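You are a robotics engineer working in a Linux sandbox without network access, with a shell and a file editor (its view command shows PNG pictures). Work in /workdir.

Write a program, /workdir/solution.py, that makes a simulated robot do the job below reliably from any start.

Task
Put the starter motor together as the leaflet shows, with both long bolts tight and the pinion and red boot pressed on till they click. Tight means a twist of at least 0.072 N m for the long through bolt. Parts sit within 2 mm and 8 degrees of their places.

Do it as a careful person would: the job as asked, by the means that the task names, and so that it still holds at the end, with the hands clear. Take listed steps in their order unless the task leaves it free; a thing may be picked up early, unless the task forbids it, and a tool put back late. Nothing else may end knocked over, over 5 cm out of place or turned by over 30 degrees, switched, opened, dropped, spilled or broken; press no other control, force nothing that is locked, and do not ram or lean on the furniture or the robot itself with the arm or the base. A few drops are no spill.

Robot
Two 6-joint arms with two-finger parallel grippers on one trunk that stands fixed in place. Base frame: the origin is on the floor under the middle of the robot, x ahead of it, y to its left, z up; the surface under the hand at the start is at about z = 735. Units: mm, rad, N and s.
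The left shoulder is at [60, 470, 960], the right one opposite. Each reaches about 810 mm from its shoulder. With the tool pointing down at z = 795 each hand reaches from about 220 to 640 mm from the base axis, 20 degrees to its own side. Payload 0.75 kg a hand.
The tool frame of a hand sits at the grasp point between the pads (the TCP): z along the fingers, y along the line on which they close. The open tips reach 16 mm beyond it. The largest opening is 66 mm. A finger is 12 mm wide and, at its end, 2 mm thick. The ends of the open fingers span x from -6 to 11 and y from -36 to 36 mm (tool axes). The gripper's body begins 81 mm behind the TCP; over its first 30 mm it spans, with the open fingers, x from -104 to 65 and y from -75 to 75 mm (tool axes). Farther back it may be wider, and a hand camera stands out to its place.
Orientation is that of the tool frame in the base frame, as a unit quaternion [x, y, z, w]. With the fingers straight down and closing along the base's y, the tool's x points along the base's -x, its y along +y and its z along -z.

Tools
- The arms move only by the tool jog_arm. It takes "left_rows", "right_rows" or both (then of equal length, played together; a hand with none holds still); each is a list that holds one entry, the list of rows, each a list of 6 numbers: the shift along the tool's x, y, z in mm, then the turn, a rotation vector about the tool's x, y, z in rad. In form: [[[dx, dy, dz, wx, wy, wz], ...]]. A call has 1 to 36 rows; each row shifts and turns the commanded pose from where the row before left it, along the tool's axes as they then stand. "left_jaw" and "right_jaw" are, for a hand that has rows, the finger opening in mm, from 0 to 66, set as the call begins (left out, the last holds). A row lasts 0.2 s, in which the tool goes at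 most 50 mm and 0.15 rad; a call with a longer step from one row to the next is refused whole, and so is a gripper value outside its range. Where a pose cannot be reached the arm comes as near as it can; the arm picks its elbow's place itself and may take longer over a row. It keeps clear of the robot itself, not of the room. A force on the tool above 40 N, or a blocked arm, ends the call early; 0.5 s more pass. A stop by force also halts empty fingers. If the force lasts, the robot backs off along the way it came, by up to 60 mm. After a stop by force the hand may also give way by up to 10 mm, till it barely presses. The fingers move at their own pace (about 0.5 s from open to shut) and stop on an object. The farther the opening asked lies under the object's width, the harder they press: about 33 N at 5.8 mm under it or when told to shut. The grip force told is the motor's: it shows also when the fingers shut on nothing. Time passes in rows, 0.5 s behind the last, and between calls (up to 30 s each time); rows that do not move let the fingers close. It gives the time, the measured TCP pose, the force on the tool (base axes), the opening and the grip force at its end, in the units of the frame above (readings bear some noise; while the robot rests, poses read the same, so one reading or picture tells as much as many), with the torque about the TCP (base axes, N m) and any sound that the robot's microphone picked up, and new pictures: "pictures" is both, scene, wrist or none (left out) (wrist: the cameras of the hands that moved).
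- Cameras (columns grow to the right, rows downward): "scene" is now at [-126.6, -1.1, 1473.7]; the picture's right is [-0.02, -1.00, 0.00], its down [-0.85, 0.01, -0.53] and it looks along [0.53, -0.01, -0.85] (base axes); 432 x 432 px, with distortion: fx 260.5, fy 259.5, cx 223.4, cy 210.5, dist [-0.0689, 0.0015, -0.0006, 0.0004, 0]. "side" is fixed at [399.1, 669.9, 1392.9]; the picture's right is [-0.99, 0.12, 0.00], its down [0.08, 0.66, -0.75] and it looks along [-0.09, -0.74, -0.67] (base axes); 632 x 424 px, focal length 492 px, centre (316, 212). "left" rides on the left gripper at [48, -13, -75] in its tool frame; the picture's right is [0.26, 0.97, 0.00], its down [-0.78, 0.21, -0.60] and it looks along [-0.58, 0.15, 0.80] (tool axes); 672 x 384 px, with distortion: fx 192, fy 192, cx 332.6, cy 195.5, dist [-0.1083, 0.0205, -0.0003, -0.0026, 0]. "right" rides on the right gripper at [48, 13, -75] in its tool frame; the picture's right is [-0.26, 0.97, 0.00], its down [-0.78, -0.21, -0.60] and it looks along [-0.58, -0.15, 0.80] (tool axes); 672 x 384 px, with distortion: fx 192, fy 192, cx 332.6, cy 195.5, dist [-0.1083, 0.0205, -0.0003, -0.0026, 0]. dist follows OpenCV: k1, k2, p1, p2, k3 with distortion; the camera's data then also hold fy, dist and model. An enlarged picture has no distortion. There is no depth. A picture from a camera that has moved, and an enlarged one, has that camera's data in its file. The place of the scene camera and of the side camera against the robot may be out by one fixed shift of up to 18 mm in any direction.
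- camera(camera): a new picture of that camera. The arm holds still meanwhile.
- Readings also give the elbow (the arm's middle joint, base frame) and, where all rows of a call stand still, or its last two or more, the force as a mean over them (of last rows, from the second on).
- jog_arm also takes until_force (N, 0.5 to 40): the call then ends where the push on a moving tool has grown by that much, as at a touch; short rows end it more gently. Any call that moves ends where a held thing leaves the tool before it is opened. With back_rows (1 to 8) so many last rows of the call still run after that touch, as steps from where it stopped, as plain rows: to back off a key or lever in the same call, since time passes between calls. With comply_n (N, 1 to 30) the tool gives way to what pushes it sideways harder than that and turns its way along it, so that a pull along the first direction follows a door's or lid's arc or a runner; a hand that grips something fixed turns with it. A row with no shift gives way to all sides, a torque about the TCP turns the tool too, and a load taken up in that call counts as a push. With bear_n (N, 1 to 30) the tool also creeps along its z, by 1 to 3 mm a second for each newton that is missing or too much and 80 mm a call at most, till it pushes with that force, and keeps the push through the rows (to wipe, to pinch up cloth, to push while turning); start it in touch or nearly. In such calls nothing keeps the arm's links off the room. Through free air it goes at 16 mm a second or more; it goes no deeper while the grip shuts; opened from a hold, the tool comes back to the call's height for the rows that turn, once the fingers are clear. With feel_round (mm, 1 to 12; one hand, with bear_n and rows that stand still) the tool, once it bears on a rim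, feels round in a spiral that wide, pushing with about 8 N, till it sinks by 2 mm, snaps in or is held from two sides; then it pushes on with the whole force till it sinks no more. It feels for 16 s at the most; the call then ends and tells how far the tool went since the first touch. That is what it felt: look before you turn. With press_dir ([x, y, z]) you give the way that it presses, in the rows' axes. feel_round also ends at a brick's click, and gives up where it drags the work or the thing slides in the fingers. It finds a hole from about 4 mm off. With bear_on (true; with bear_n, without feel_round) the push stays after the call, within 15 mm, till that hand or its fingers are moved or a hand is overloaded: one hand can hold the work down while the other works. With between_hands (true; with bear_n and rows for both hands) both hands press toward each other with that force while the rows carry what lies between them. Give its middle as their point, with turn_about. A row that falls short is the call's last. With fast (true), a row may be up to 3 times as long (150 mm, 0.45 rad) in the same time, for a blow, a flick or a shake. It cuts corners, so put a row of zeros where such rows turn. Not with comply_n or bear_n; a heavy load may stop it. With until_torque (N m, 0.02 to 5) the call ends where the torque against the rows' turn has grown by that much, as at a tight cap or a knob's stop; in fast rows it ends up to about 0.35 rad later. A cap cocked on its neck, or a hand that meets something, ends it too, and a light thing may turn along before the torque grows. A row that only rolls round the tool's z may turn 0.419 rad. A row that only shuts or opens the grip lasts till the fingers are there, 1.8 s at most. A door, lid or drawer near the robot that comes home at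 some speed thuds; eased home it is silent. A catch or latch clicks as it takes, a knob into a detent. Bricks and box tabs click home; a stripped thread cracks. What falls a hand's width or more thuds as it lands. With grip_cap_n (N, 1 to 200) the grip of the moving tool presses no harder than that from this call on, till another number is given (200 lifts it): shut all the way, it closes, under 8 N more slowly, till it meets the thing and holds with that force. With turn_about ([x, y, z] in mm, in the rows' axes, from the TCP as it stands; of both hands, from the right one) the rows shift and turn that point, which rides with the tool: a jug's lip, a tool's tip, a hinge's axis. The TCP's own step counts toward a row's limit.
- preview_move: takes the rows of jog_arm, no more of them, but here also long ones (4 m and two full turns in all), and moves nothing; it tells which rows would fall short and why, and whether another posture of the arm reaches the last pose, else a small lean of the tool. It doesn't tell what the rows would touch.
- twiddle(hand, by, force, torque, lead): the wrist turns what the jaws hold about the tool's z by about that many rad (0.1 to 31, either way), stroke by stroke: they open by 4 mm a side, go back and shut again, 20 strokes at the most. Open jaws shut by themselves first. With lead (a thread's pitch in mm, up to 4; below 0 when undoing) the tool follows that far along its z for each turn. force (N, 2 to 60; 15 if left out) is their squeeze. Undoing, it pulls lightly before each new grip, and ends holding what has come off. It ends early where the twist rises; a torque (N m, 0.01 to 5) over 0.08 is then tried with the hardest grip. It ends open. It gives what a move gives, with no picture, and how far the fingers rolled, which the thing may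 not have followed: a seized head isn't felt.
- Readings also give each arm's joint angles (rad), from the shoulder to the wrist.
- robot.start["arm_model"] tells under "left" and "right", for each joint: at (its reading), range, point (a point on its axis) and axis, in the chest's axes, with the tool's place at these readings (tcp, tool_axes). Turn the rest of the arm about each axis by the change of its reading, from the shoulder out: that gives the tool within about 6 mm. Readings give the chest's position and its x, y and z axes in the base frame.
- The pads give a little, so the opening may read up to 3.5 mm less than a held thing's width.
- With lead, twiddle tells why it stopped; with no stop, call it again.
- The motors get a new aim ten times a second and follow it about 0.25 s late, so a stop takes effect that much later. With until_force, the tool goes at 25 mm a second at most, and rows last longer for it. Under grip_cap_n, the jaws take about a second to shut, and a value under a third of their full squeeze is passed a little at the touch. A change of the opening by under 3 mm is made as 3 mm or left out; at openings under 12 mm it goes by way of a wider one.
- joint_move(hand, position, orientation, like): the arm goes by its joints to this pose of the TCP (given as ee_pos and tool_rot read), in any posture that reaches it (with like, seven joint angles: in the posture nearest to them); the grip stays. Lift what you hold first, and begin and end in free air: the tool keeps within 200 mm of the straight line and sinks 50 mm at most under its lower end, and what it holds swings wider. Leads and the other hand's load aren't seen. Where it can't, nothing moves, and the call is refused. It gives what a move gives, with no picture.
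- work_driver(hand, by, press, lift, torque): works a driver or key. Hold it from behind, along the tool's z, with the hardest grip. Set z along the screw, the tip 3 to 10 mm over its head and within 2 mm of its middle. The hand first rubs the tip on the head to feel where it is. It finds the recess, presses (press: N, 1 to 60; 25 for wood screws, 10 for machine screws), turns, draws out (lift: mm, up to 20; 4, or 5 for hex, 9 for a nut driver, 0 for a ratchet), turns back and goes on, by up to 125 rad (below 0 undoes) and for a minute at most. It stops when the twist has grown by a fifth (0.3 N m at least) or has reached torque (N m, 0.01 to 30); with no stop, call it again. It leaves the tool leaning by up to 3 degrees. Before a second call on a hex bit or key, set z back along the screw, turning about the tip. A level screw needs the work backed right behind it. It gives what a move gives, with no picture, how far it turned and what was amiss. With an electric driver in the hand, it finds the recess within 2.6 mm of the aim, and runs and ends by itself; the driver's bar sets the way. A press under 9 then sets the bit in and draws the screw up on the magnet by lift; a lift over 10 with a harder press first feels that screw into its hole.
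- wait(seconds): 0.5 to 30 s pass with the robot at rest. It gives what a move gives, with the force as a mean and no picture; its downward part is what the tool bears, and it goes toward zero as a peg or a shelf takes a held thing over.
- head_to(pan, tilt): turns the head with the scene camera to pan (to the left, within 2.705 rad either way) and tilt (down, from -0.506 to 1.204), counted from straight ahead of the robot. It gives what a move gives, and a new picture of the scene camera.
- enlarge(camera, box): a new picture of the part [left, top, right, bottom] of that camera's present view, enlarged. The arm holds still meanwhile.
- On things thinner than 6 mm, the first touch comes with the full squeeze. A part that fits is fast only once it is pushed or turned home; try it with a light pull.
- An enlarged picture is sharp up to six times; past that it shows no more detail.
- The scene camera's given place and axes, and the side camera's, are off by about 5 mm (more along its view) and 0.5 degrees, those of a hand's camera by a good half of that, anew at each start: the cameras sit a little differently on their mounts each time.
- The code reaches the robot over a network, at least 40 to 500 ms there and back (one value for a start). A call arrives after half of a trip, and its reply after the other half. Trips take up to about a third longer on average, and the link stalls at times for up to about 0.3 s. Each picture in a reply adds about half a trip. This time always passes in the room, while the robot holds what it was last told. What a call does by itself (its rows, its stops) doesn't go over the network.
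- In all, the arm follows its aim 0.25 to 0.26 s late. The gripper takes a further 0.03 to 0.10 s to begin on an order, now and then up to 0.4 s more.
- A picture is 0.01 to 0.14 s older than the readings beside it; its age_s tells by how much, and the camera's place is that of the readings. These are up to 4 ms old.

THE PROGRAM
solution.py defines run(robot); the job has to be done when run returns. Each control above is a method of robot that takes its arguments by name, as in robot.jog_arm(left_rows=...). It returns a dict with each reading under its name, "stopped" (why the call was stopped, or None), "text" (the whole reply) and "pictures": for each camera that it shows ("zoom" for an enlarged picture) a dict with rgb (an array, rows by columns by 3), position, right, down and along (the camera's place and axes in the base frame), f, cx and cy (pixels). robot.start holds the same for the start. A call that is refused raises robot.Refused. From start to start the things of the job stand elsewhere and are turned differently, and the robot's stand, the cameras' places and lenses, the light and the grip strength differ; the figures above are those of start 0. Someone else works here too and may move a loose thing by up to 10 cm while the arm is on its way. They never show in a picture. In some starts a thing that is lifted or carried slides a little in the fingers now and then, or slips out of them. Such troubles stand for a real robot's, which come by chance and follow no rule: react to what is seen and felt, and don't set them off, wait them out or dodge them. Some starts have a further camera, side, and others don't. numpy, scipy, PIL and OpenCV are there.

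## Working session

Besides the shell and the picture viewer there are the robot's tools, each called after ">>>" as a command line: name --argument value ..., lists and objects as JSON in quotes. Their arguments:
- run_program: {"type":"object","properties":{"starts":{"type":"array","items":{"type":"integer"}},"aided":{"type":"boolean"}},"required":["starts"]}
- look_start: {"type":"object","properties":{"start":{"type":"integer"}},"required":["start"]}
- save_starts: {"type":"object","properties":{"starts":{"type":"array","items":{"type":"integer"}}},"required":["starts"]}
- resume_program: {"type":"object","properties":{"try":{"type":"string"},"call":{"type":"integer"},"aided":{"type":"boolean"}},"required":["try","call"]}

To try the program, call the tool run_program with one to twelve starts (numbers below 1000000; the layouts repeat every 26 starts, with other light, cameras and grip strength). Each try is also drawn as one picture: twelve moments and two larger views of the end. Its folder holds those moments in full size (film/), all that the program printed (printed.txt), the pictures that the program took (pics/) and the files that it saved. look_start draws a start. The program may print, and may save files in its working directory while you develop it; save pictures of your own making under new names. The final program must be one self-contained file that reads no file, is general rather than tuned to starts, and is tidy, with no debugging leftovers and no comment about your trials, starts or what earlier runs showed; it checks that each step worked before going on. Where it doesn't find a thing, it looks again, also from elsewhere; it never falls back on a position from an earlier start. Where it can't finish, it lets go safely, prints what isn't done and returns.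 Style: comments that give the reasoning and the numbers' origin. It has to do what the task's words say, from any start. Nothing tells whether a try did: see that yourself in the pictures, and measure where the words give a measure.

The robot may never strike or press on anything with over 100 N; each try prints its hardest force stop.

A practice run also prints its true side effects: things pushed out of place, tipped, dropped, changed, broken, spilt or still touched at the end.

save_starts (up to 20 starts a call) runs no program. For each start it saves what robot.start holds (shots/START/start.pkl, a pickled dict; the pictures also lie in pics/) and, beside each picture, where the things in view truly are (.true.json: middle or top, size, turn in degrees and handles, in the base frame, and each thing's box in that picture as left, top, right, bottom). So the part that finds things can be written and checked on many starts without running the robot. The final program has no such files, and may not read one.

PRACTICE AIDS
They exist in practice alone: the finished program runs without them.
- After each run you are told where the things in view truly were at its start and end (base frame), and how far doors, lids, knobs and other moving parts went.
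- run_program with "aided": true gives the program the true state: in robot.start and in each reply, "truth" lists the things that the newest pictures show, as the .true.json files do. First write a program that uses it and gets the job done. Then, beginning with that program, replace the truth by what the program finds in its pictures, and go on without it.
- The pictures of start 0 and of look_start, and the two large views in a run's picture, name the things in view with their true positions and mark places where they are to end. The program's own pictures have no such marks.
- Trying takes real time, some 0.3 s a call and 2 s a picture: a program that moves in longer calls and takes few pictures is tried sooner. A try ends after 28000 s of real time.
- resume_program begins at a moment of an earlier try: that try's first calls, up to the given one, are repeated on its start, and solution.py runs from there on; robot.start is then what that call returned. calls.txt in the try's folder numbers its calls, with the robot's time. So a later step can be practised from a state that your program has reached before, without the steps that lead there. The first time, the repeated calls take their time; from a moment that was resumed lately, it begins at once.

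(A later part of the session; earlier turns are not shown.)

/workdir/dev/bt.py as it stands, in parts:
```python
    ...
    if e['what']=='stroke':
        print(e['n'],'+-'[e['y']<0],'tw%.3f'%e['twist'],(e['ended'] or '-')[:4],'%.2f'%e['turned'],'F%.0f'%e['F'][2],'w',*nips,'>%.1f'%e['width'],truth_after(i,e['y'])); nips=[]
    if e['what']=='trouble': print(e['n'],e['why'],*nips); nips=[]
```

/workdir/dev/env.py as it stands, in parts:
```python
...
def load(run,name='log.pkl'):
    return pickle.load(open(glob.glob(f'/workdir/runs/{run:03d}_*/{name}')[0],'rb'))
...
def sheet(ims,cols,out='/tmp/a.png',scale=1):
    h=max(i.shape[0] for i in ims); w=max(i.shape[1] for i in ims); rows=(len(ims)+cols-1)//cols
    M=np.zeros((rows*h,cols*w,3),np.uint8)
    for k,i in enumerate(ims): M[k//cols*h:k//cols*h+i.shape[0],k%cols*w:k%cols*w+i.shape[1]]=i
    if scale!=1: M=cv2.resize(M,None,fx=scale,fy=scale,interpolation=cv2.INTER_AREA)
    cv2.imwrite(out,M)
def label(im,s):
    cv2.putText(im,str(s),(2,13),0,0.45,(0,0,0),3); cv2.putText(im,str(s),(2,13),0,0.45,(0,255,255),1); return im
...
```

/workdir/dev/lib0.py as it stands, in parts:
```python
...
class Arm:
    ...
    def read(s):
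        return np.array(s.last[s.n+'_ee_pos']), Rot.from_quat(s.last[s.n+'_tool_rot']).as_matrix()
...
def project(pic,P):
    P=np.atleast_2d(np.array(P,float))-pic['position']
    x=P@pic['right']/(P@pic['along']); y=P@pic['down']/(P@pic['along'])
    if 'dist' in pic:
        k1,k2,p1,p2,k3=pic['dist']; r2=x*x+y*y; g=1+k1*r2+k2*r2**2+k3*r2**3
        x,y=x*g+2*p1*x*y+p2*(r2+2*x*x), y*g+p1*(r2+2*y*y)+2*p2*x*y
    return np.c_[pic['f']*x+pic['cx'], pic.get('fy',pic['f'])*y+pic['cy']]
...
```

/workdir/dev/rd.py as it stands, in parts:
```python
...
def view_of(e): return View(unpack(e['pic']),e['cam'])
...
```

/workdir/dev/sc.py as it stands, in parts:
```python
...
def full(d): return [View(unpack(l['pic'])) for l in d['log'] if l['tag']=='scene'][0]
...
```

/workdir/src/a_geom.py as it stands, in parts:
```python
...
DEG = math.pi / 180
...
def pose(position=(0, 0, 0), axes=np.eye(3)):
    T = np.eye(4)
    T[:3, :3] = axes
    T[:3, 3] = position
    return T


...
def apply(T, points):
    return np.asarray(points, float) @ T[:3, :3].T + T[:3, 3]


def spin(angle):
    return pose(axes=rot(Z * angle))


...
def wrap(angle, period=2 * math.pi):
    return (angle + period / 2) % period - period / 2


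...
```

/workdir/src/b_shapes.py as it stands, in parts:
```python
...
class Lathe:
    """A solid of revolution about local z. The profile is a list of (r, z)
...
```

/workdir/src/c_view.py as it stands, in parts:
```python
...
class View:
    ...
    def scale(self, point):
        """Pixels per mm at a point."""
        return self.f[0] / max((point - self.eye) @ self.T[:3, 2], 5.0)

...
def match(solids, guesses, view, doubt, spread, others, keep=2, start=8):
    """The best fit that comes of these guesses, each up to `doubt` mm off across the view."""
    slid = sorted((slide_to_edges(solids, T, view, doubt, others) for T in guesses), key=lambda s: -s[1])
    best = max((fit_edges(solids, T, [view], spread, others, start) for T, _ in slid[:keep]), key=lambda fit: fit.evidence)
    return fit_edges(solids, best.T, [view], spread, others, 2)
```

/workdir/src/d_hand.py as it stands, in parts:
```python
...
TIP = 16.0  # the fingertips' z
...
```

```bash
cd /workdir; sed -i "s/'+-'\[e\['y'\]<0\]/'+-'[int(e['y']<0)]/" dev/bt.py; python3 dev/bt.py 59 24;  python3 dev/bt.py 59 29; python3 dev/bt.py 59 8
```

```text
331 the shim is not seen in the fingers
336 the shim is not seen in the fingers
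516 - tw0.040 held 3.05 F3 w 7.9 >7.9 th138 z792.0 cov z822.0 m(350,-119,-99)
538 + tw0.040 - 5.60 F12 w 7.9 >7.9 th283 z792.0 cov z822.0 m(347,-120,-94)
546 + tw0.040 held 0.84 F4 w 7.9 >7.9 th331 z792.0 cov z822.0 m(346,-119,-93)
562 + tw0.040 - 0.79 F7 w 7.7 >7.7 th 18 z791.0 cov z822.0 m(345,-118,-92)
573 + tw0.040 held 4.58 F2 w 7.7 >7.7 th280 z791.0 cov z822.0 m(344,-117,-90)
589 + tw0.040 - 0.79 F10 w 7.9 >7.9 th327 z791.0 cov z822.0 m(343,-117,-88)
601 + tw0.040 held 0.95 F3 w 7.9 >7.9 th 22 z791.0 cov z822.0 m(343,-116,-87)
621 + tw0.040 - 0.79 F9 w 7.7 >7.7 th 66 z791.0 cov z822.0 m(342,-115,-87)
624 a bolt does not get tight
642 + tw0.040 held 3.37 F4 w 7.7 >7.7 th262 z790.0 cov z822.0 m(340,-114,-84)
653 + tw0.040 - 0.80 F9 w 7.7 >7.7 th307 z790.0 cov z822.0 m(339,-114,-83)
662 + tw0.040 held 3.50 F1 w 7.7 >7.7 th149 z790.0 cov z822.0 m(338,-112,-82)
673 + tw0.040 - 0.80 F8 w 7.7 >7.7 th195 z789.0 cov z822.0 m(338,-111,-80)
685 + tw0.040 held 1.64 F0 w 7.7 >7.7 th290 z789.0 cov z822.0 m(335,-111,-78)
695 + tw0.040 - 0.79 F8 w 7.9 >7.9 th337 z789.0 cov z822.0 m(335,-110,-77)
698 a bolt does not get tight
715 + tw0.040 held 1.95 F5 w 7.9 >7.9 th 89 z789.0 cov z822.0 m(334,-108,-75)
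726 + tw0.040 - 0.80 F8 w 7.7 >7.7 th135 z789.0 cov z822.0 m(333,-107,-74)
738 + tw0.040 held 1.37 F0 w 7.7 >7.7 th214 z789.0 cov z822.0 m(331,-105,-73)
752 + tw0.040 - 0.79 F7 w 7.7 >7.7 th260 z789.0 cov z822.0 m(329,-104,-72)
762 + tw0.040 held 1.87 F1 w 7.7 >7.7 th  8 z788.0 cov z822.0 m(327,-103,-71)
771 + tw0.040 - 0.79 F10 w 7.7 >7.7 th 55 z788.0 cov z822.0 m(327,-102,-69)
774 a bolt does not get tight
800 + tw0.040 - 5.58 F16 w 7.5 >7.3 th 16 z787.0 cov z824.0 m(324,-101,-66)
810 + tw0.040 held 0.17 F-0 w 7.5 >7.5 th 22 z787.0 cov z824.0 m(324,-99,-66)
879 + tw0.040 held 0.36 F1 w 7.5 7.5 7.5 7.5 7.7 >7.5 th 35 z787.0 cov z824.0 m(321,-94,-66)
900 + tw0.000 - 0.71 F18 w 7.7 >7.7 th 71 z787.0 cov z824.0 m(320,-93,-66)
999 the fingers miss the bolt's head 7.5 7.5 7.5 7.5 7.5 7.5
1016 + tw0.040 held 0.06 F3 w 7.5 >7.3 th 57 z787.0 cov z824.0 m(317,-87,-66)
1104 the fingers miss the bolt's head 7.5 7.5 7.3 7.3 7.5 7.5
477 - tw0.040 held 4.17 F2 w 8.2 >8.2 th215 z792.0 cov z822.0 m(364,-84,-88)
499 + tw0.040 held 0.71 F4 w 8.2 >8.2 th336 z792.0 cov z822.0 m(364,-83,-87)
509 + tw0.040 - 0.79 F8 w 8.2 >8.2 th 24 z792.0 cov z822.0 m(363,-82,-85)
522 + tw0.040 held 1.12 F-0 w 7.8 >7.8 th 87 z792.0 cov z822.0 m(362,-80,-83)
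536 + tw0.040 held 0.57 F0 w 7.8 >7.8 th119 z792.0 cov z822.0 m(361,-79,-82)
548 + tw0.000 - 0.70 F26 w 7.8 >7.8 th157 z792.0 cov z822.0 m(361,-77,-82)
560 + tw0.000 - 0.70 F21 w 8.2 >8.2 th197 z792.0 cov z822.0 m(360,-75,-81)
572 + tw0.000 - 0.70 F19 w 8.2 >8.2 th236 z792.0 cov z822.0 m(360,-74,-81)
585 + tw0.000 - 0.71 F22 w 8.2 >8.2 th274 z792.0 cov z822.0 m(359,-72,-80)
596 + tw0.000 - 0.70 F20 w 8.2 >7.8 th312 z792.0 cov z822.0 m(358,-71,-80)
607 + tw0.000 - 0.70 F22 w 7.8 >7.8 th352 z792.0 cov z822.0 m(357,-70,-79)
619 + tw0.000 - 0.70 F23 w 8.2 >8.2 th 30 z791.0 cov z822.0 m(356,-68,-79)
630 + tw0.000 - 0.69 F25 w 7.8 >7.8 th 68 z791.0 cov z822.0 m(356,-66,-78)
643 + tw0.050 - 0.29 F12 w 8.2 >8.2 th 83 z791.0 cov z822.0 m(355,-65,-77)
654 + tw0.000 - 0.71 F21 w 8.2 >8.2 th121 z791.0 cov z822.0 m(354,-63,-76)
670 + tw0.050 - 0.29 F14 w 7.8 >7.8 th135 z791.0 cov z822.0 m(354,-61,-76)
683 + tw0.000 - 0.70 F24 w 7.8 >7.8 th174 z791.0 cov z822.0 m(353,-59,-76)
702 + tw0.050 - 0.28 F14 w 8.2 >8.2 th187 z791.0 cov z822.0 m(353,-58,-76)
719 + tw0.000 - 0.70 F23 w 8.2 >7.8 th224 z791.0 cov z822.0 m(352,-57,-75)
737 + tw0.040 held 1.58 F4 w 7.8 >8.2 th314 z791.0 cov z822.0 m(350,-55,-74)
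748 + tw0.040 - 0.80 F8 w 8.2 >8.2 th  1 z791.0 cov z822.0 m(350,-54,-73)
751 a bolt does not get tight
769 + tw0.040 - 5.60 F12 w 7.8 >8.2 th321 z790.0 cov z822.0 m(349,-53,-71)
779 + tw0.040 - 5.59 F13 w 7.8 >7.8 th281 z789.0 cov z822.0 m(347,-51,-72)
787 + tw0.040 - 5.59 F14 w 8.2 >8.2 th243 z789.0 cov z822.0 m(346,-50,-69)
795 + tw0.040 - 5.60 F10 w 7.5 >7.5 th205 z788.0 cov z822.0 m(344,-48,-67)
809 + tw0.040 held 2.43 F3 w 7.8 >7.8 th343 z788.0 cov z823.0 m(342,-48,-66)
820 + tw0.040 held 0.60 F1 w 7.8 >7.8 th 17 z787.0 cov z824.0 m(341,-46,-66)
893 the fingers miss the bolt's head 7.5 7.5 7.5 7.5 7.5 7.5
914 + tw0.040 held 0.35 F1 w 7.5 >7.5 th 29 z787.0 cov z824.0 m(336,-33,-67)
934 + tw0.040 held 0.06 F0 w 7.8 >7.8 th 33 z787.0 cov z824.0 m(334,-31,-66)
955 + tw0.000 - 0.71 F21 w 7.8 >7.8 th 66 z787.0 cov z824.0 m(333,-30,-67)
1007 + tw0.000 - 0.71 F26 w 7.5 7.5 7.8 >7.5 th 85 z787.0 cov z824.0 m(330,-24,-63)
1043 + tw0.000 - 0.70 F26 w 7.5 7.8 >7.5 th 97 z787.0 cov z824.0 m(328,-21,-61)
1063 + tw0.000 - 0.71 F18 w 7.8 >7.5 th105 z787.0 cov z824.0 m(328,-20,-62)
1163 + tw0.000 - 0.70 F25 w 7.5 7.5 7.5 7.5 7.5 7.8 >7.5 th112 z787.0 cov z824.0 m(330,-16,-59)
1262 the fingers miss the bolt's head 7.5 7.5 7.5 7.5 7.5 7.5
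523 - tw0.040 - 5.59 F14 w 8.0 >8.0 th288 z792.0 cov z822.0 m(407,0,-88)
532 - tw0.040 - 5.59 F7 w 8.0 >8.0 th248 z791.0 cov z822.0 m(407,-1,-88)
542 - tw0.040 held 4.11 F0 w 7.8 >7.8 th124 z791.0 cov z822.0 m(407,-3,-87)
563 + tw0.040 held 4.66 F2 w 7.8 >7.8 th238 z792.0 cov z822.0 m(404,-1,-89)
572 + tw0.040 held 0.53 F0 w 7.8 >7.8 th267 z792.0 cov z822.0 m(403,-1,-89)
584 + tw0.000 - 0.71 F17 w 7.8 >7.8 th307 z792.0 cov z822.0 m(403,1,-89)
595 + tw0.000 - 0.71 F20 w 7.8 >7.8 th347 z792.0 cov z822.0 m(402,1,-89)
607 + tw0.000 - 0.71 F21 w 8.0 >8.0 th 25 z791.0 cov z822.0 m(402,1,-90)
618 + tw0.072 - 0.30 F9 w 8.0 >8.0 th 41 z791.0 cov z822.0 m(402,1,-90)
632 + tw0.000 - 0.70 F23 w 7.8 >7.8 th 82 z791.0 cov z822.0 m(402,2,-88)
646 + tw0.072 - 0.29 F9 w 7.8 >7.8 th 98 z791.0 cov z822.0 m(402,2,-89)
657 + tw0.000 - 0.70 F23 w 7.8 >7.8 th136 z791.0 cov z822.0 m(401,2,-88)
669 + tw0.072 - 0.29 F13 w 7.8 >7.8 th152 z791.0 cov z822.0 m(401,2,-88)
683 + tw0.000 - 0.70 F22 w 7.8 >7.8 th190 z791.0 cov z822.0 m(400,2,-87)
692 + tw0.040 - 5.58 F16 w 7.8 >7.8 th148 z790.0 cov z822.0 m(400,3,-86)
704 + tw0.040 held 4.44 F1 w 7.8 >7.8 th 39 z790.0 cov z822.0 m(398,3,-88)
717 + tw0.040 - 0.79 F14 w 7.8 >7.8 th 85 z790.0 cov z822.0 m(398,4,-88)
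728 + tw0.040 - 5.59 F16 w 7.8 >7.8 th 48 z789.0 cov z822.0 m(398,5,-87)
741 + tw0.040 - 5.59 F13 w 7.3 >7.3 th 10 z788.0 cov z822.0 m(398,5,-86)
752 + tw0.040 held 4.56 F2 w 7.8 >7.8 th270 z788.0 cov z822.0 m(397,8,-86)
769 + tw0.040 - 0.79 F14 w 7.8 >7.8 th316 z788.0 cov z822.0 m(397,8,-86)
772 a bolt does not get tight
793 + tw0.040 held 0.89 F4 w 7.8 >7.8 th  8 z788.0 cov z823.0 m(397,9,-85)
803 + tw0.040 held 0.07 F0 w 7.8 >7.8 th 11 z788.0 cov z823.0 m(397,9,-85)
820 + tw0.000 - 0.70 F22 w 7.8 >7.8 th 51 z787.0 cov z823.0 m(396,9,-84)
832 + tw0.000 - 0.70 F21 w 7.8 >7.8 th 90 z787.0 cov z823.0 m(397,9,-86)
900 the fingers miss the bolt's head 7.6 7.6 7.6 7.6 7.6 12.8
920 + tw0.040 held 0.04 F4 w 7.8 >7.8 th 84 z787.0 cov z823.0 m(394,8,-80)
938 + tw0.040 held 0.01 F0 w 8.0 >8.0 th 82 z787.0 cov z823.0 m(394,8,-78)
949 + tw0.000 - 0.71 F22 w 7.8 >7.3 th 94 z787.0 cov z823.0 m(393,8,-78)
1006 + tw0.000 - 0.71 F18 w 7.6 7.6 7.6 7.6 7.8 >7.3 th100 z787.0 cov z823.0 m(390,8,-73)
1069 the fingers miss the bolt's head 12.8 12.8 7.6 7.6 7.6 12.8
1088 + tw0.040 held 0.05 F3 w 7.6 >7.8 th 97 z787.0 cov z823.0 m(388,8,-69)
1097 + tw0.040 held 0.08 F-1 w 8.0 >8.0 th101 z787.0 cov z823.0 m(388,8,-69)
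1107 + tw0.000 - 0.70 F20 w 7.8 >7.3 th105 z787.0 cov z823.0 m(386,9,-68)
1119 + tw0.000 - 0.70 F20 w 7.8 >7.8 th143 z787.0 cov z823.0 m(386,8,-69)
1130 + tw0.000 - 0.70 F19 w 8.0 >7.8 th172 z787.0 cov z823.0 m(385,8,-68)
1150 + tw0.072 held 0.03 F0 w 7.3 7.8 >7.8 th171 z787.0 cov z823.0 m(383,9,-65)
1176 - tw0.040 - 5.59 F10 w 7.8 >7.8 th 80 z790.0 cov z823.0 m(384,7,-65)
1185 - tw0.040 held 0.03 F3 w 7.6 >7.6 th 77 z790.0 cov z823.0 m(384,6,-65)
1197 - tw0.040 - 0.79 F9 w 7.8 >7.8 th119 z790.0 cov z823.0 m(384,4,-67)
1215 - tw0.040 held 0.08 F4 w 7.6 >7.3 th114 z790.0 cov z823.0 m(385,2,-67)
1225 - tw0.040 - 0.79 F7 w 7.8 >7.8 th157 z790.0 cov z823.0 m(385,0,-69)
1236 - tw0.040 - 5.59 F11 w 7.8 >7.8 th114 z789.0 cov z822.0 m(385,-2,-71)
1247 - tw0.040 held 3.20 F-0 w 7.1 >7.3 th285 z789.0 cov z822.0 m(385,-4,-72)
1290 - tw0.040 held 0.69 F0 w 7.6 7.3 7.3 7.8 >7.8 th321 z788.0 cov z822.0 m(386,-7,-72)
1301 - tw0.000 - 0.71 F21 w 7.8 >7.8 th359 z788.0 cov z822.0 m(386,-10,-74)
1312 - tw0.000 - 0.71 F21 w 7.8 >7.8 th 38 z788.0 cov z822.0 m(387,-12,-75)
1332 - tw0.000 - 0.71 F20 w 7.1 7.8 >7.8 th 76 z788.0 cov z822.0 m(387,-14,-75)
1348 - tw0.072 - 0.29 F14 w 7.6 8.0 >8.0 th 90 z788.0 cov z822.0 m(388,-16,-75)
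1358 - tw0.000 - 0.70 F20 w 7.8 >7.8 th128 z788.0 cov z822.0 m(388,-18,-76)
1371 - tw0.072 - 0.29 F12 w 7.8 >7.8 th141 z788.0 cov z822.0 m(388,-19,-76)
1398 - tw0.000 - 0.70 F21 w 7.6 7.6 7.8 >7.8 th179 z788.0 cov z822.0 m(389,-22,-75)
1408 - tw0.072 - 0.29 F11 w 7.8 >7.8 th191 z788.0 cov z822.0 m(390,-23,-75)
1418 - tw0.000 - 0.70 F22 w 7.8 >7.8 th227 z788.0 cov z822.0 m(390,-24,-76)
1421 a bolt does not get tight
1440 - tw0.040 held 0.08 F0 w 7.3 >7.3 th231 z788.0 cov z822.0 m(390,-25,-76)
1460 - tw0.040 held 0.02 F-1 w 7.3 7.3 7.8 >7.8 th231 z788.0 cov z822.0 m(391,-27,-75)
1482 - tw0.000 - 0.71 F20 w 7.3 7.8 >7.8 th268 z788.0 cov z822.0 m(391,-30,-77)
1493 - tw0.000 - 0.71 F20 w 7.8 >7.8 th306 z788.0 cov z822.0 m(392,-32,-78)
1506 - tw0.000 - 0.71 F25 w 7.8 >8.0 th335 z788.0 cov z822.0 m(392,-33,-79)
1515 - tw0.072 held 0.17 F0 w 7.8 >7.8 th337 z788.0 cov z822.0 m(393,-34,-79)
```

```bash
cd /workdir; cat > dev/hv.py <<'E'
exec(open('/workdir/dev/rd.py').read().split("if __name__")[0])
def head_cases(run,s):
    d=pickle.load(open('/workdir/runs/%03d_start%d/log.pkl'%(run,s),'rb')); L=d['log']; last=None
    for i,e in enumerate(L):
        if e['tag']=='truth': last=e
        if e['tag']=='note' and e['what']=='ear':
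            tip=apply(e['tool'],Z*TIP); B=[T for n,T in e['world'] if n=='through bolt']; T=min(B,key=lambda T:np.linalg.norm((T[:3,3]-tip)[:2]))
            tb=[t for t in last['things'] if t[0]=='bolt']; cov=[t for t in last['things'] if t[0]=='cover']
            if tb and cov: yield e,T,min(tb,key=lambda t:np.linalg.norm((np.array(t[1])-T[:3,3])[:2])),cov[0]
def rectify(v,T,z,half=6,k=14):
    g=(np.arange(2*half*k)+.5)/k-half; P=np.stack([*np.meshgrid(g,-g),np.full((len(g),len(g)),z)],-1)
    px=v.project(apply(T,P)).astype(np.float32); return cv2.remap(v.rgb,px[...,0],px[...,1],cv2.INTER_CUBIC)
if __name__=='__main__':
    ims=[]
    for s in (8,24,29):
        C=list(head_cases(59,s)); print(len(C))
        for e,T,tb,cov in C[1::len(C)//8][:8]:
            v=view_of(e); ims.append(label(rectify(v,pose(T[:3,3]),74)[...,::-1].copy(),'%d y%.0f %.1f'%(e['n'],tb[2],v.scale(apply(T,Z*74)))))
    sheet(ims,8)
E
rm -f /tmp/a.png; python3 dev/hv.py
```

```text
92
47
58
```

View /tmp/a.png

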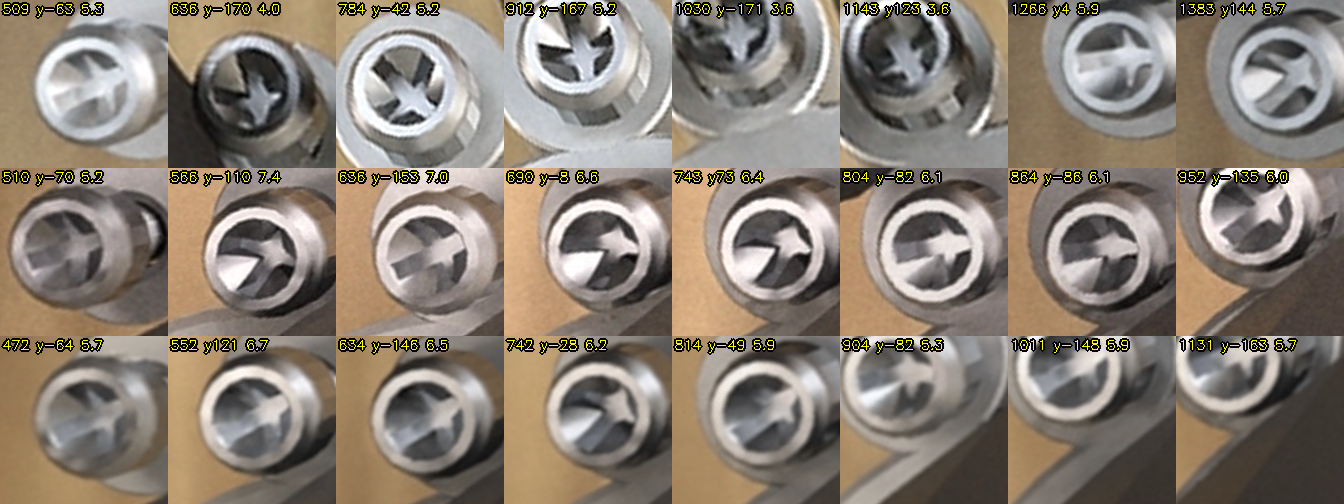

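```bash
cd /workdir; cat > dev/hv2.py <<'E'
exec(open('/workdir/dev/hv.py').read().rsplit("if __name__",1)[0])
TOP=[Lathe([(0,70,0),(4.47,70,0),(4.47,72.84,0),(3.63,74),(2.86,74),(0,71,0)])]
out=[]
for s in (8,24,29):
    for e,T,tb,cov in head_cases(59,s):
        v=view_of(e); T=pose(T[:3,3]); 
        zc=[P for n,P in e['world'] if n=='nose cover'][0][2,3]-65.2  # level of the bracket's foot as seen
        T[2,3]=zc+(tb[1][2]-37-745)
        f=match(TOP,[T],v,4,[2,2,.3,.005,.005,.005],[],start=4)
        out.append(dict(s=s,n=e['n'],pic=e['pic'],cam=e['cam'],T=pose(f.T[:3,3]),share=f.share,yaw=tb[2],cov=cov[2],tool=e['tool'],hand=e['hand']))
pickle.dump(out,open('/tmp/heads.pkl','wb'))
print(np.percentile([o['share'] for o in out],[0,10,50,90]))
ims=[]
for s in (8,24):
  for z in (74,73.3,72.6,72,71.4,70.8,70.2,69.6):
    acc=[rectify(view_of(o),o['T']@spin(o['yaw']*DEG+k*90*DEG),z,4.2,20).astype(float).mean(2) for o in out if o['s']==s and o['share']>.55 for k in range(4)]
    m=np.mean(acc,0); m=(m-m.min())/(m.max()-m.min())*255; ims.append(label(np.dstack([m]*3).astype(np.uint8),z))
sheet(ims,8)
E
rm -f /tmp/a.png; python3 dev/hv2.py
```

```text
[0.15 0.41 0.65 0.69]
```

View /tmp/a.png

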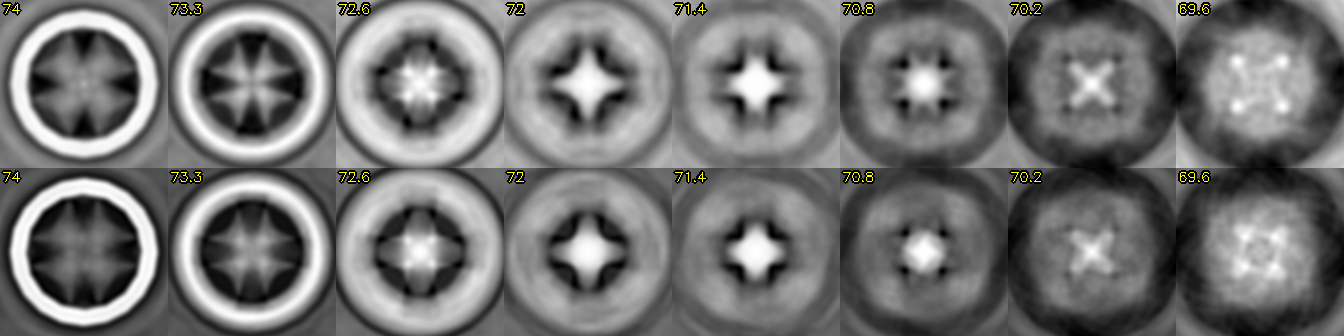

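```bash
cd /workdir; cat > dev/hv3.py <<'E'
exec(open('/workdir/dev/hv.py').read().rsplit("if __name__",1)[0])
H=pickle.load(open('/tmp/heads.pkl','rb'))
def cross_yaw(view,T,depth=71.7,R=1.7,mode=0,off=.35,w0=.62,w1=.2):
    grey=view.rgb.astype(np.float32).mean(2)
    def sample(P):
        px=view.project(P).astype(np.float32); return cv2.remap(grey,px[...,0],px[...,1],cv2.INTER_CUBIC)
    a=np.arange(36)*10*DEG
    ring=np.median(sample(apply(T,np.c_[3.25*np.cos(a),3.25*np.sin(a),np.full(36,74)])[None]))
    k=10; n=int((R+off)*k); g=np.arange(-n,n+1)/k; gx,gy=np.meshgrid(g,g)
    im=sample(apply(T,np.stack([gx,gy,np.full_like(gx,depth)],-1)))
    if mode==1: im=-np.abs(im-ring)
    if mode==2: im=np.minimum(im,ring)
    if mode==3: im=np.exp(-.5*((im-ring)/(.15*ring))**2)
    m=int(R*k); g=np.arange(-m,m+1)/k; gx,gy=np.meshgrid(g,g); mask=(np.hypot(gx,gy)<=R).astype(np.float32)
    S=[]
    for yaw in np.arange(0,90,2)*DEG:
        u,v=np.abs(gx*np.cos(yaw)+gy*np.sin(yaw)),np.abs(-gx*np.sin(yaw)+gy*np.cos(yaw)); lo,hi=np.minimum(u,v),np.maximum(u,v)
        t=(1/(1+np.exp((lo-(w0-w1*hi))/.08))).astype(np.float32)
        S.append(np.nan_to_num(cv2.matchTemplate(im,t,cv2.TM_CCOEFF_NORMED,mask=mask)).max())
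    return np.argmax(S)*2,max(S),max(S)-min(S)
if __name__=='__main__':
  G=[o for o in H if o['share']>.5]; V=[view_of(o) for o in G]; print(len(G))
  for kw in [{},dict(mode=1),dict(mode=2),dict(mode=3),dict(mode=2,R=2),dict(mode=2,R=1.4),dict(mode=2,depth=71.9),dict(mode=2,depth=71.5),dict(mode=2,w0=.75,w1=.3),dict(mode=2,w0=.5,w1=.12),dict(mode=2,off=.2)]:
    r=np.array([cross_yaw(v,o['T'],**kw) for v,o in zip(V,G)]); e=wrap(r[:,0]-[o['yaw'] for o in G],90)
    print(kw,'mean %.1f sd %.1f'%(e.mean(),e.std()),np.percentile(np.abs(e),[50,90,97,100]),'ncc',np.percentile(r[:,1],[0,10,50]),np.percentile(r[:,2],[0,10,50]))
E
python3 dev/hv3.py
```

```text
169
{} mean 0.7 sd 8.2 [ 2.    6.   27.84 45.  ] ncc [0.17 0.55 0.7 ] [0.12 0.25 0.41]
{'mode': 1} mean 0.2 sd 5.6 [ 2.    6.   17.92 34.  ] ncc [-0.12  0.52  0.69] [0.1  0.27 0.41]
{'mode': 2} mean -0.4 sd 6.3 [ 2.    5.2  17.84 42.  ] ncc [0.15 0.57 0.7 ] [0.11 0.28 0.42]
{'mode': 3} mean -0.6 sd 9.8 [ 3.   16.4  25.96 44.  ] ncc [-0.16  0.44  0.65] [0.02 0.14 0.3 ]
{'mode': 2, 'R': 2} mean 0.1 sd 7.3 [ 2.  10.2 20.  39. ] ncc [0.22 0.45 0.6 ] [0.05 0.14 0.31]
{'mode': 2, 'R': 1.4} mean -0.1 sd 5.2 [ 2.   5.  10.8 34. ] ncc [0.21 0.63 0.75] [0.14 0.34 0.48]
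{'mode': 2, 'depth': 71.9} mean 0.1 sd 5.4 [ 2.    5.   15.92 34.  ] ncc [0.17 0.57 0.7 ] [0.17 0.26 0.41]
{'mode': 2, 'depth': 71.5} mean 0.1 sd 5.7 [ 2.    6.   15.92 40.  ] ncc [0.16 0.57 0.7 ] [0.07 0.28 0.42]
{'mode': 2, 'w0': 0.75, 'w1': 0.3} mean -0.3 sd 6.1 [ 2.    5.   15.92 42.  ] ncc [0.14 0.59 0.72] [0.09 0.27 0.41]
{'mode': 2, 'w0': 0.5, 'w1': 0.12} mean -0.3 sd 6.3 [ 2.    5.2  17.92 42.  ] ncc [0.16 0.55 0.67] [0.13 0.27 0.42]
{'mode': 2, 'off': 0.2} mean 0.2 sd 6.2 [ 2.   5.2 16.  44. ] ncc [0.1  0.57 0.7 ] [0.18 0.28 0.45]
```

```bash
cd /workdir; cat > /tmp/q.py <<'E'
exec(open('/workdir/dev/hv3.py').read().rsplit("if __name__",1)[0])
G=[o for o in H if o['share']>.5]; ims=[]
for o in G:
    v=view_of(o); r=cross_yaw(v,o['T'],mode=2,R=1.4,depth=71.8,w0=.68,w1=.25); e=wrap(r[0]-o['yaw'],90)
    if abs(e)>6 or r[1]<.55:
        print(o['s'],o['n'],'e %.0f ncc %.2f %.2f share %.2f scale %.1f'%(e,r[1],r[2],o['share'],v.scale(o['T'][:3,3]+74*Z)))
        ims.append(label(rectify(v,o['T']@spin(o['yaw']*DEG),71.8,6,14)[...,::-1].copy(),'%d e%.0f %.2f'%(o['n'],e,r[1])))
sheet(ims[:16],8)
E
rm -f /tmp/a.png; python3 /tmp/q.py
```

```text
8 661 e -22 ncc 0.57 0.44 share 0.57 scale 4.0
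8 673 e 8 ncc 0.51 0.41 share 0.59 scale 4.0
8 687 e 11 ncc 0.29 0.23 share 0.57 scale 3.9
8 836 e -2 ncc 0.52 0.34 share 0.55 scale 3.9
8 953 e 14 ncc 0.55 0.32 share 0.57 scale 3.7
8 998 e 8 ncc 0.60 0.47 share 0.54 scale 3.7
8 1123 e -20 ncc 0.44 0.41 share 0.58 scale 3.7
8 1134 e -2 ncc 0.26 0.20 share 0.52 scale 3.7
8 1166 e -30 ncc 0.55 0.40 share 0.54 scale 5.4
24 532 e 8 ncc 0.69 0.44 share 0.60 scale 7.5
29 762 e 8 ncc 0.60 0.31 share 0.61 scale 5.5
29 904 e -34 ncc 0.49 0.37 share 0.50 scale 5.4
```

View /tmp/a.png

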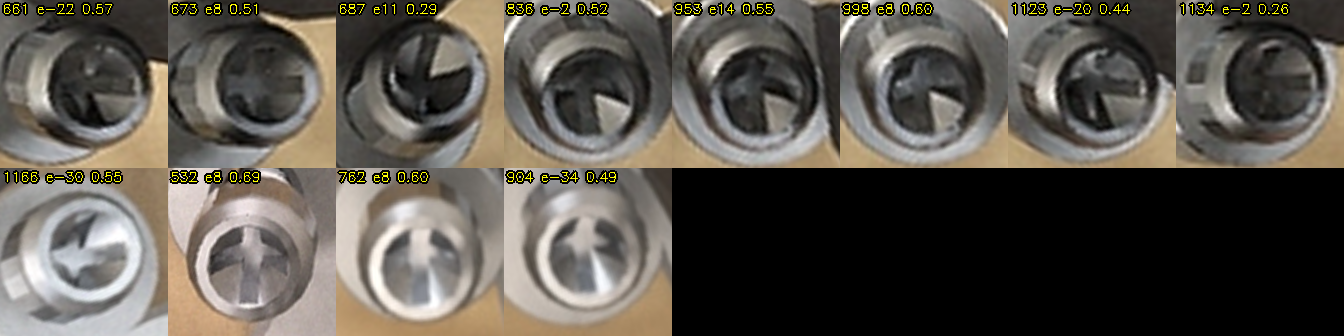

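```bash
cd /workdir; wc -l src/*.py dev/*.py; cat dev/build.sh
```

```text
    84 src/a_geom.py
   187 src/b_shapes.py
   210 src/c_view.py
    39 src/d_hand.py
   319 src/e_arm.py
   149 src/f_parts.py
   148 src/g_room.py
    77 src/h_calibrate.py
   211 src/i_find.py
   173 src/j_plan.py
   251 src/k_steps.py
   131 src/l_hands.py
   256 src/m_fit.py
   270 src/n_job.py
    14 src/z_run.py
    18 dev/a1.py
    11 dev/a2.py
    11 dev/a3.py
    28 dev/an5.py
    20 dev/bias.py
    10 dev/bo.py
    22 dev/br.py
    21 dev/bt.py
    38 dev/env.py
    26 dev/errm.py
    23 dev/f1.py
    18 dev/f2.py
    22 dev/fing.py
    13 dev/hand.py
     9 dev/hand2.py
    76 dev/helpers.py
    19 dev/hv.py
    18 dev/hv2.py
    25 dev/hv3.py
     5 dev/last.py
    28 dev/layouts.py
    97 dev/lib0.py
    17 dev/mont.py
    10 dev/mount.py
    10 dev/p2.py
    22 dev/p3.py
    28 dev/p4.py
    63 dev/parts.py
    23 dev/pb.py
    24 dev/pl.py
    19 dev/plat.py
    19 dev/plat2.py
    22 dev/r1.py
    16 dev/r2.py
    33 dev/rd.py
    16 dev/reach.py
    43 dev/refine.py
    18 dev/s0.py
    29 dev/sc.py
    21 dev/scale.py
    49 dev/shape.py
     3 dev/show.py
    38 dev/t1.py
    23 dev/t2.py
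    61 dev/t3.py
    42 dev/t4.py
    42 dev/t5.py
    14 dev/t6.py
    12 dev/t7.py
    18 dev/t8.py
    26 dev/x1.py
    11 dev/x2.py
    13 dev/x3.py
  3862 total
#!/bin/bash
# build.sh [test file]  : solution.py = src parts (+ dev helpers + test)
cd /workdir
if [ -z "$1" ]; then cat src/[a-z]_*.py > solution.py; else cat src/[a-y]_*.py dev/helpers.py "$1" > solution.py; fi
python3 -m py_compile solution.py && rm -rf __pycache__
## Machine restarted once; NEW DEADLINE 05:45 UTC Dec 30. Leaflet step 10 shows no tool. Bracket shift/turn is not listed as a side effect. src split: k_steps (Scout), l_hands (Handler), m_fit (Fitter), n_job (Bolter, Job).
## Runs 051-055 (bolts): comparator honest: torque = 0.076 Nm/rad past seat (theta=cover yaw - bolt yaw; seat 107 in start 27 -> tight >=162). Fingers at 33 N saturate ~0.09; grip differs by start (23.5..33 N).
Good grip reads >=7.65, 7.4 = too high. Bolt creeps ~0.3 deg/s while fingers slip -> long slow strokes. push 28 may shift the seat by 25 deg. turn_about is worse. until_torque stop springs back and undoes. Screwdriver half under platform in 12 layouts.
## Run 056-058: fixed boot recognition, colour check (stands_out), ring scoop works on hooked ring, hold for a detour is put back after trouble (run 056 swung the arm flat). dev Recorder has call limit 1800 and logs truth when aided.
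```

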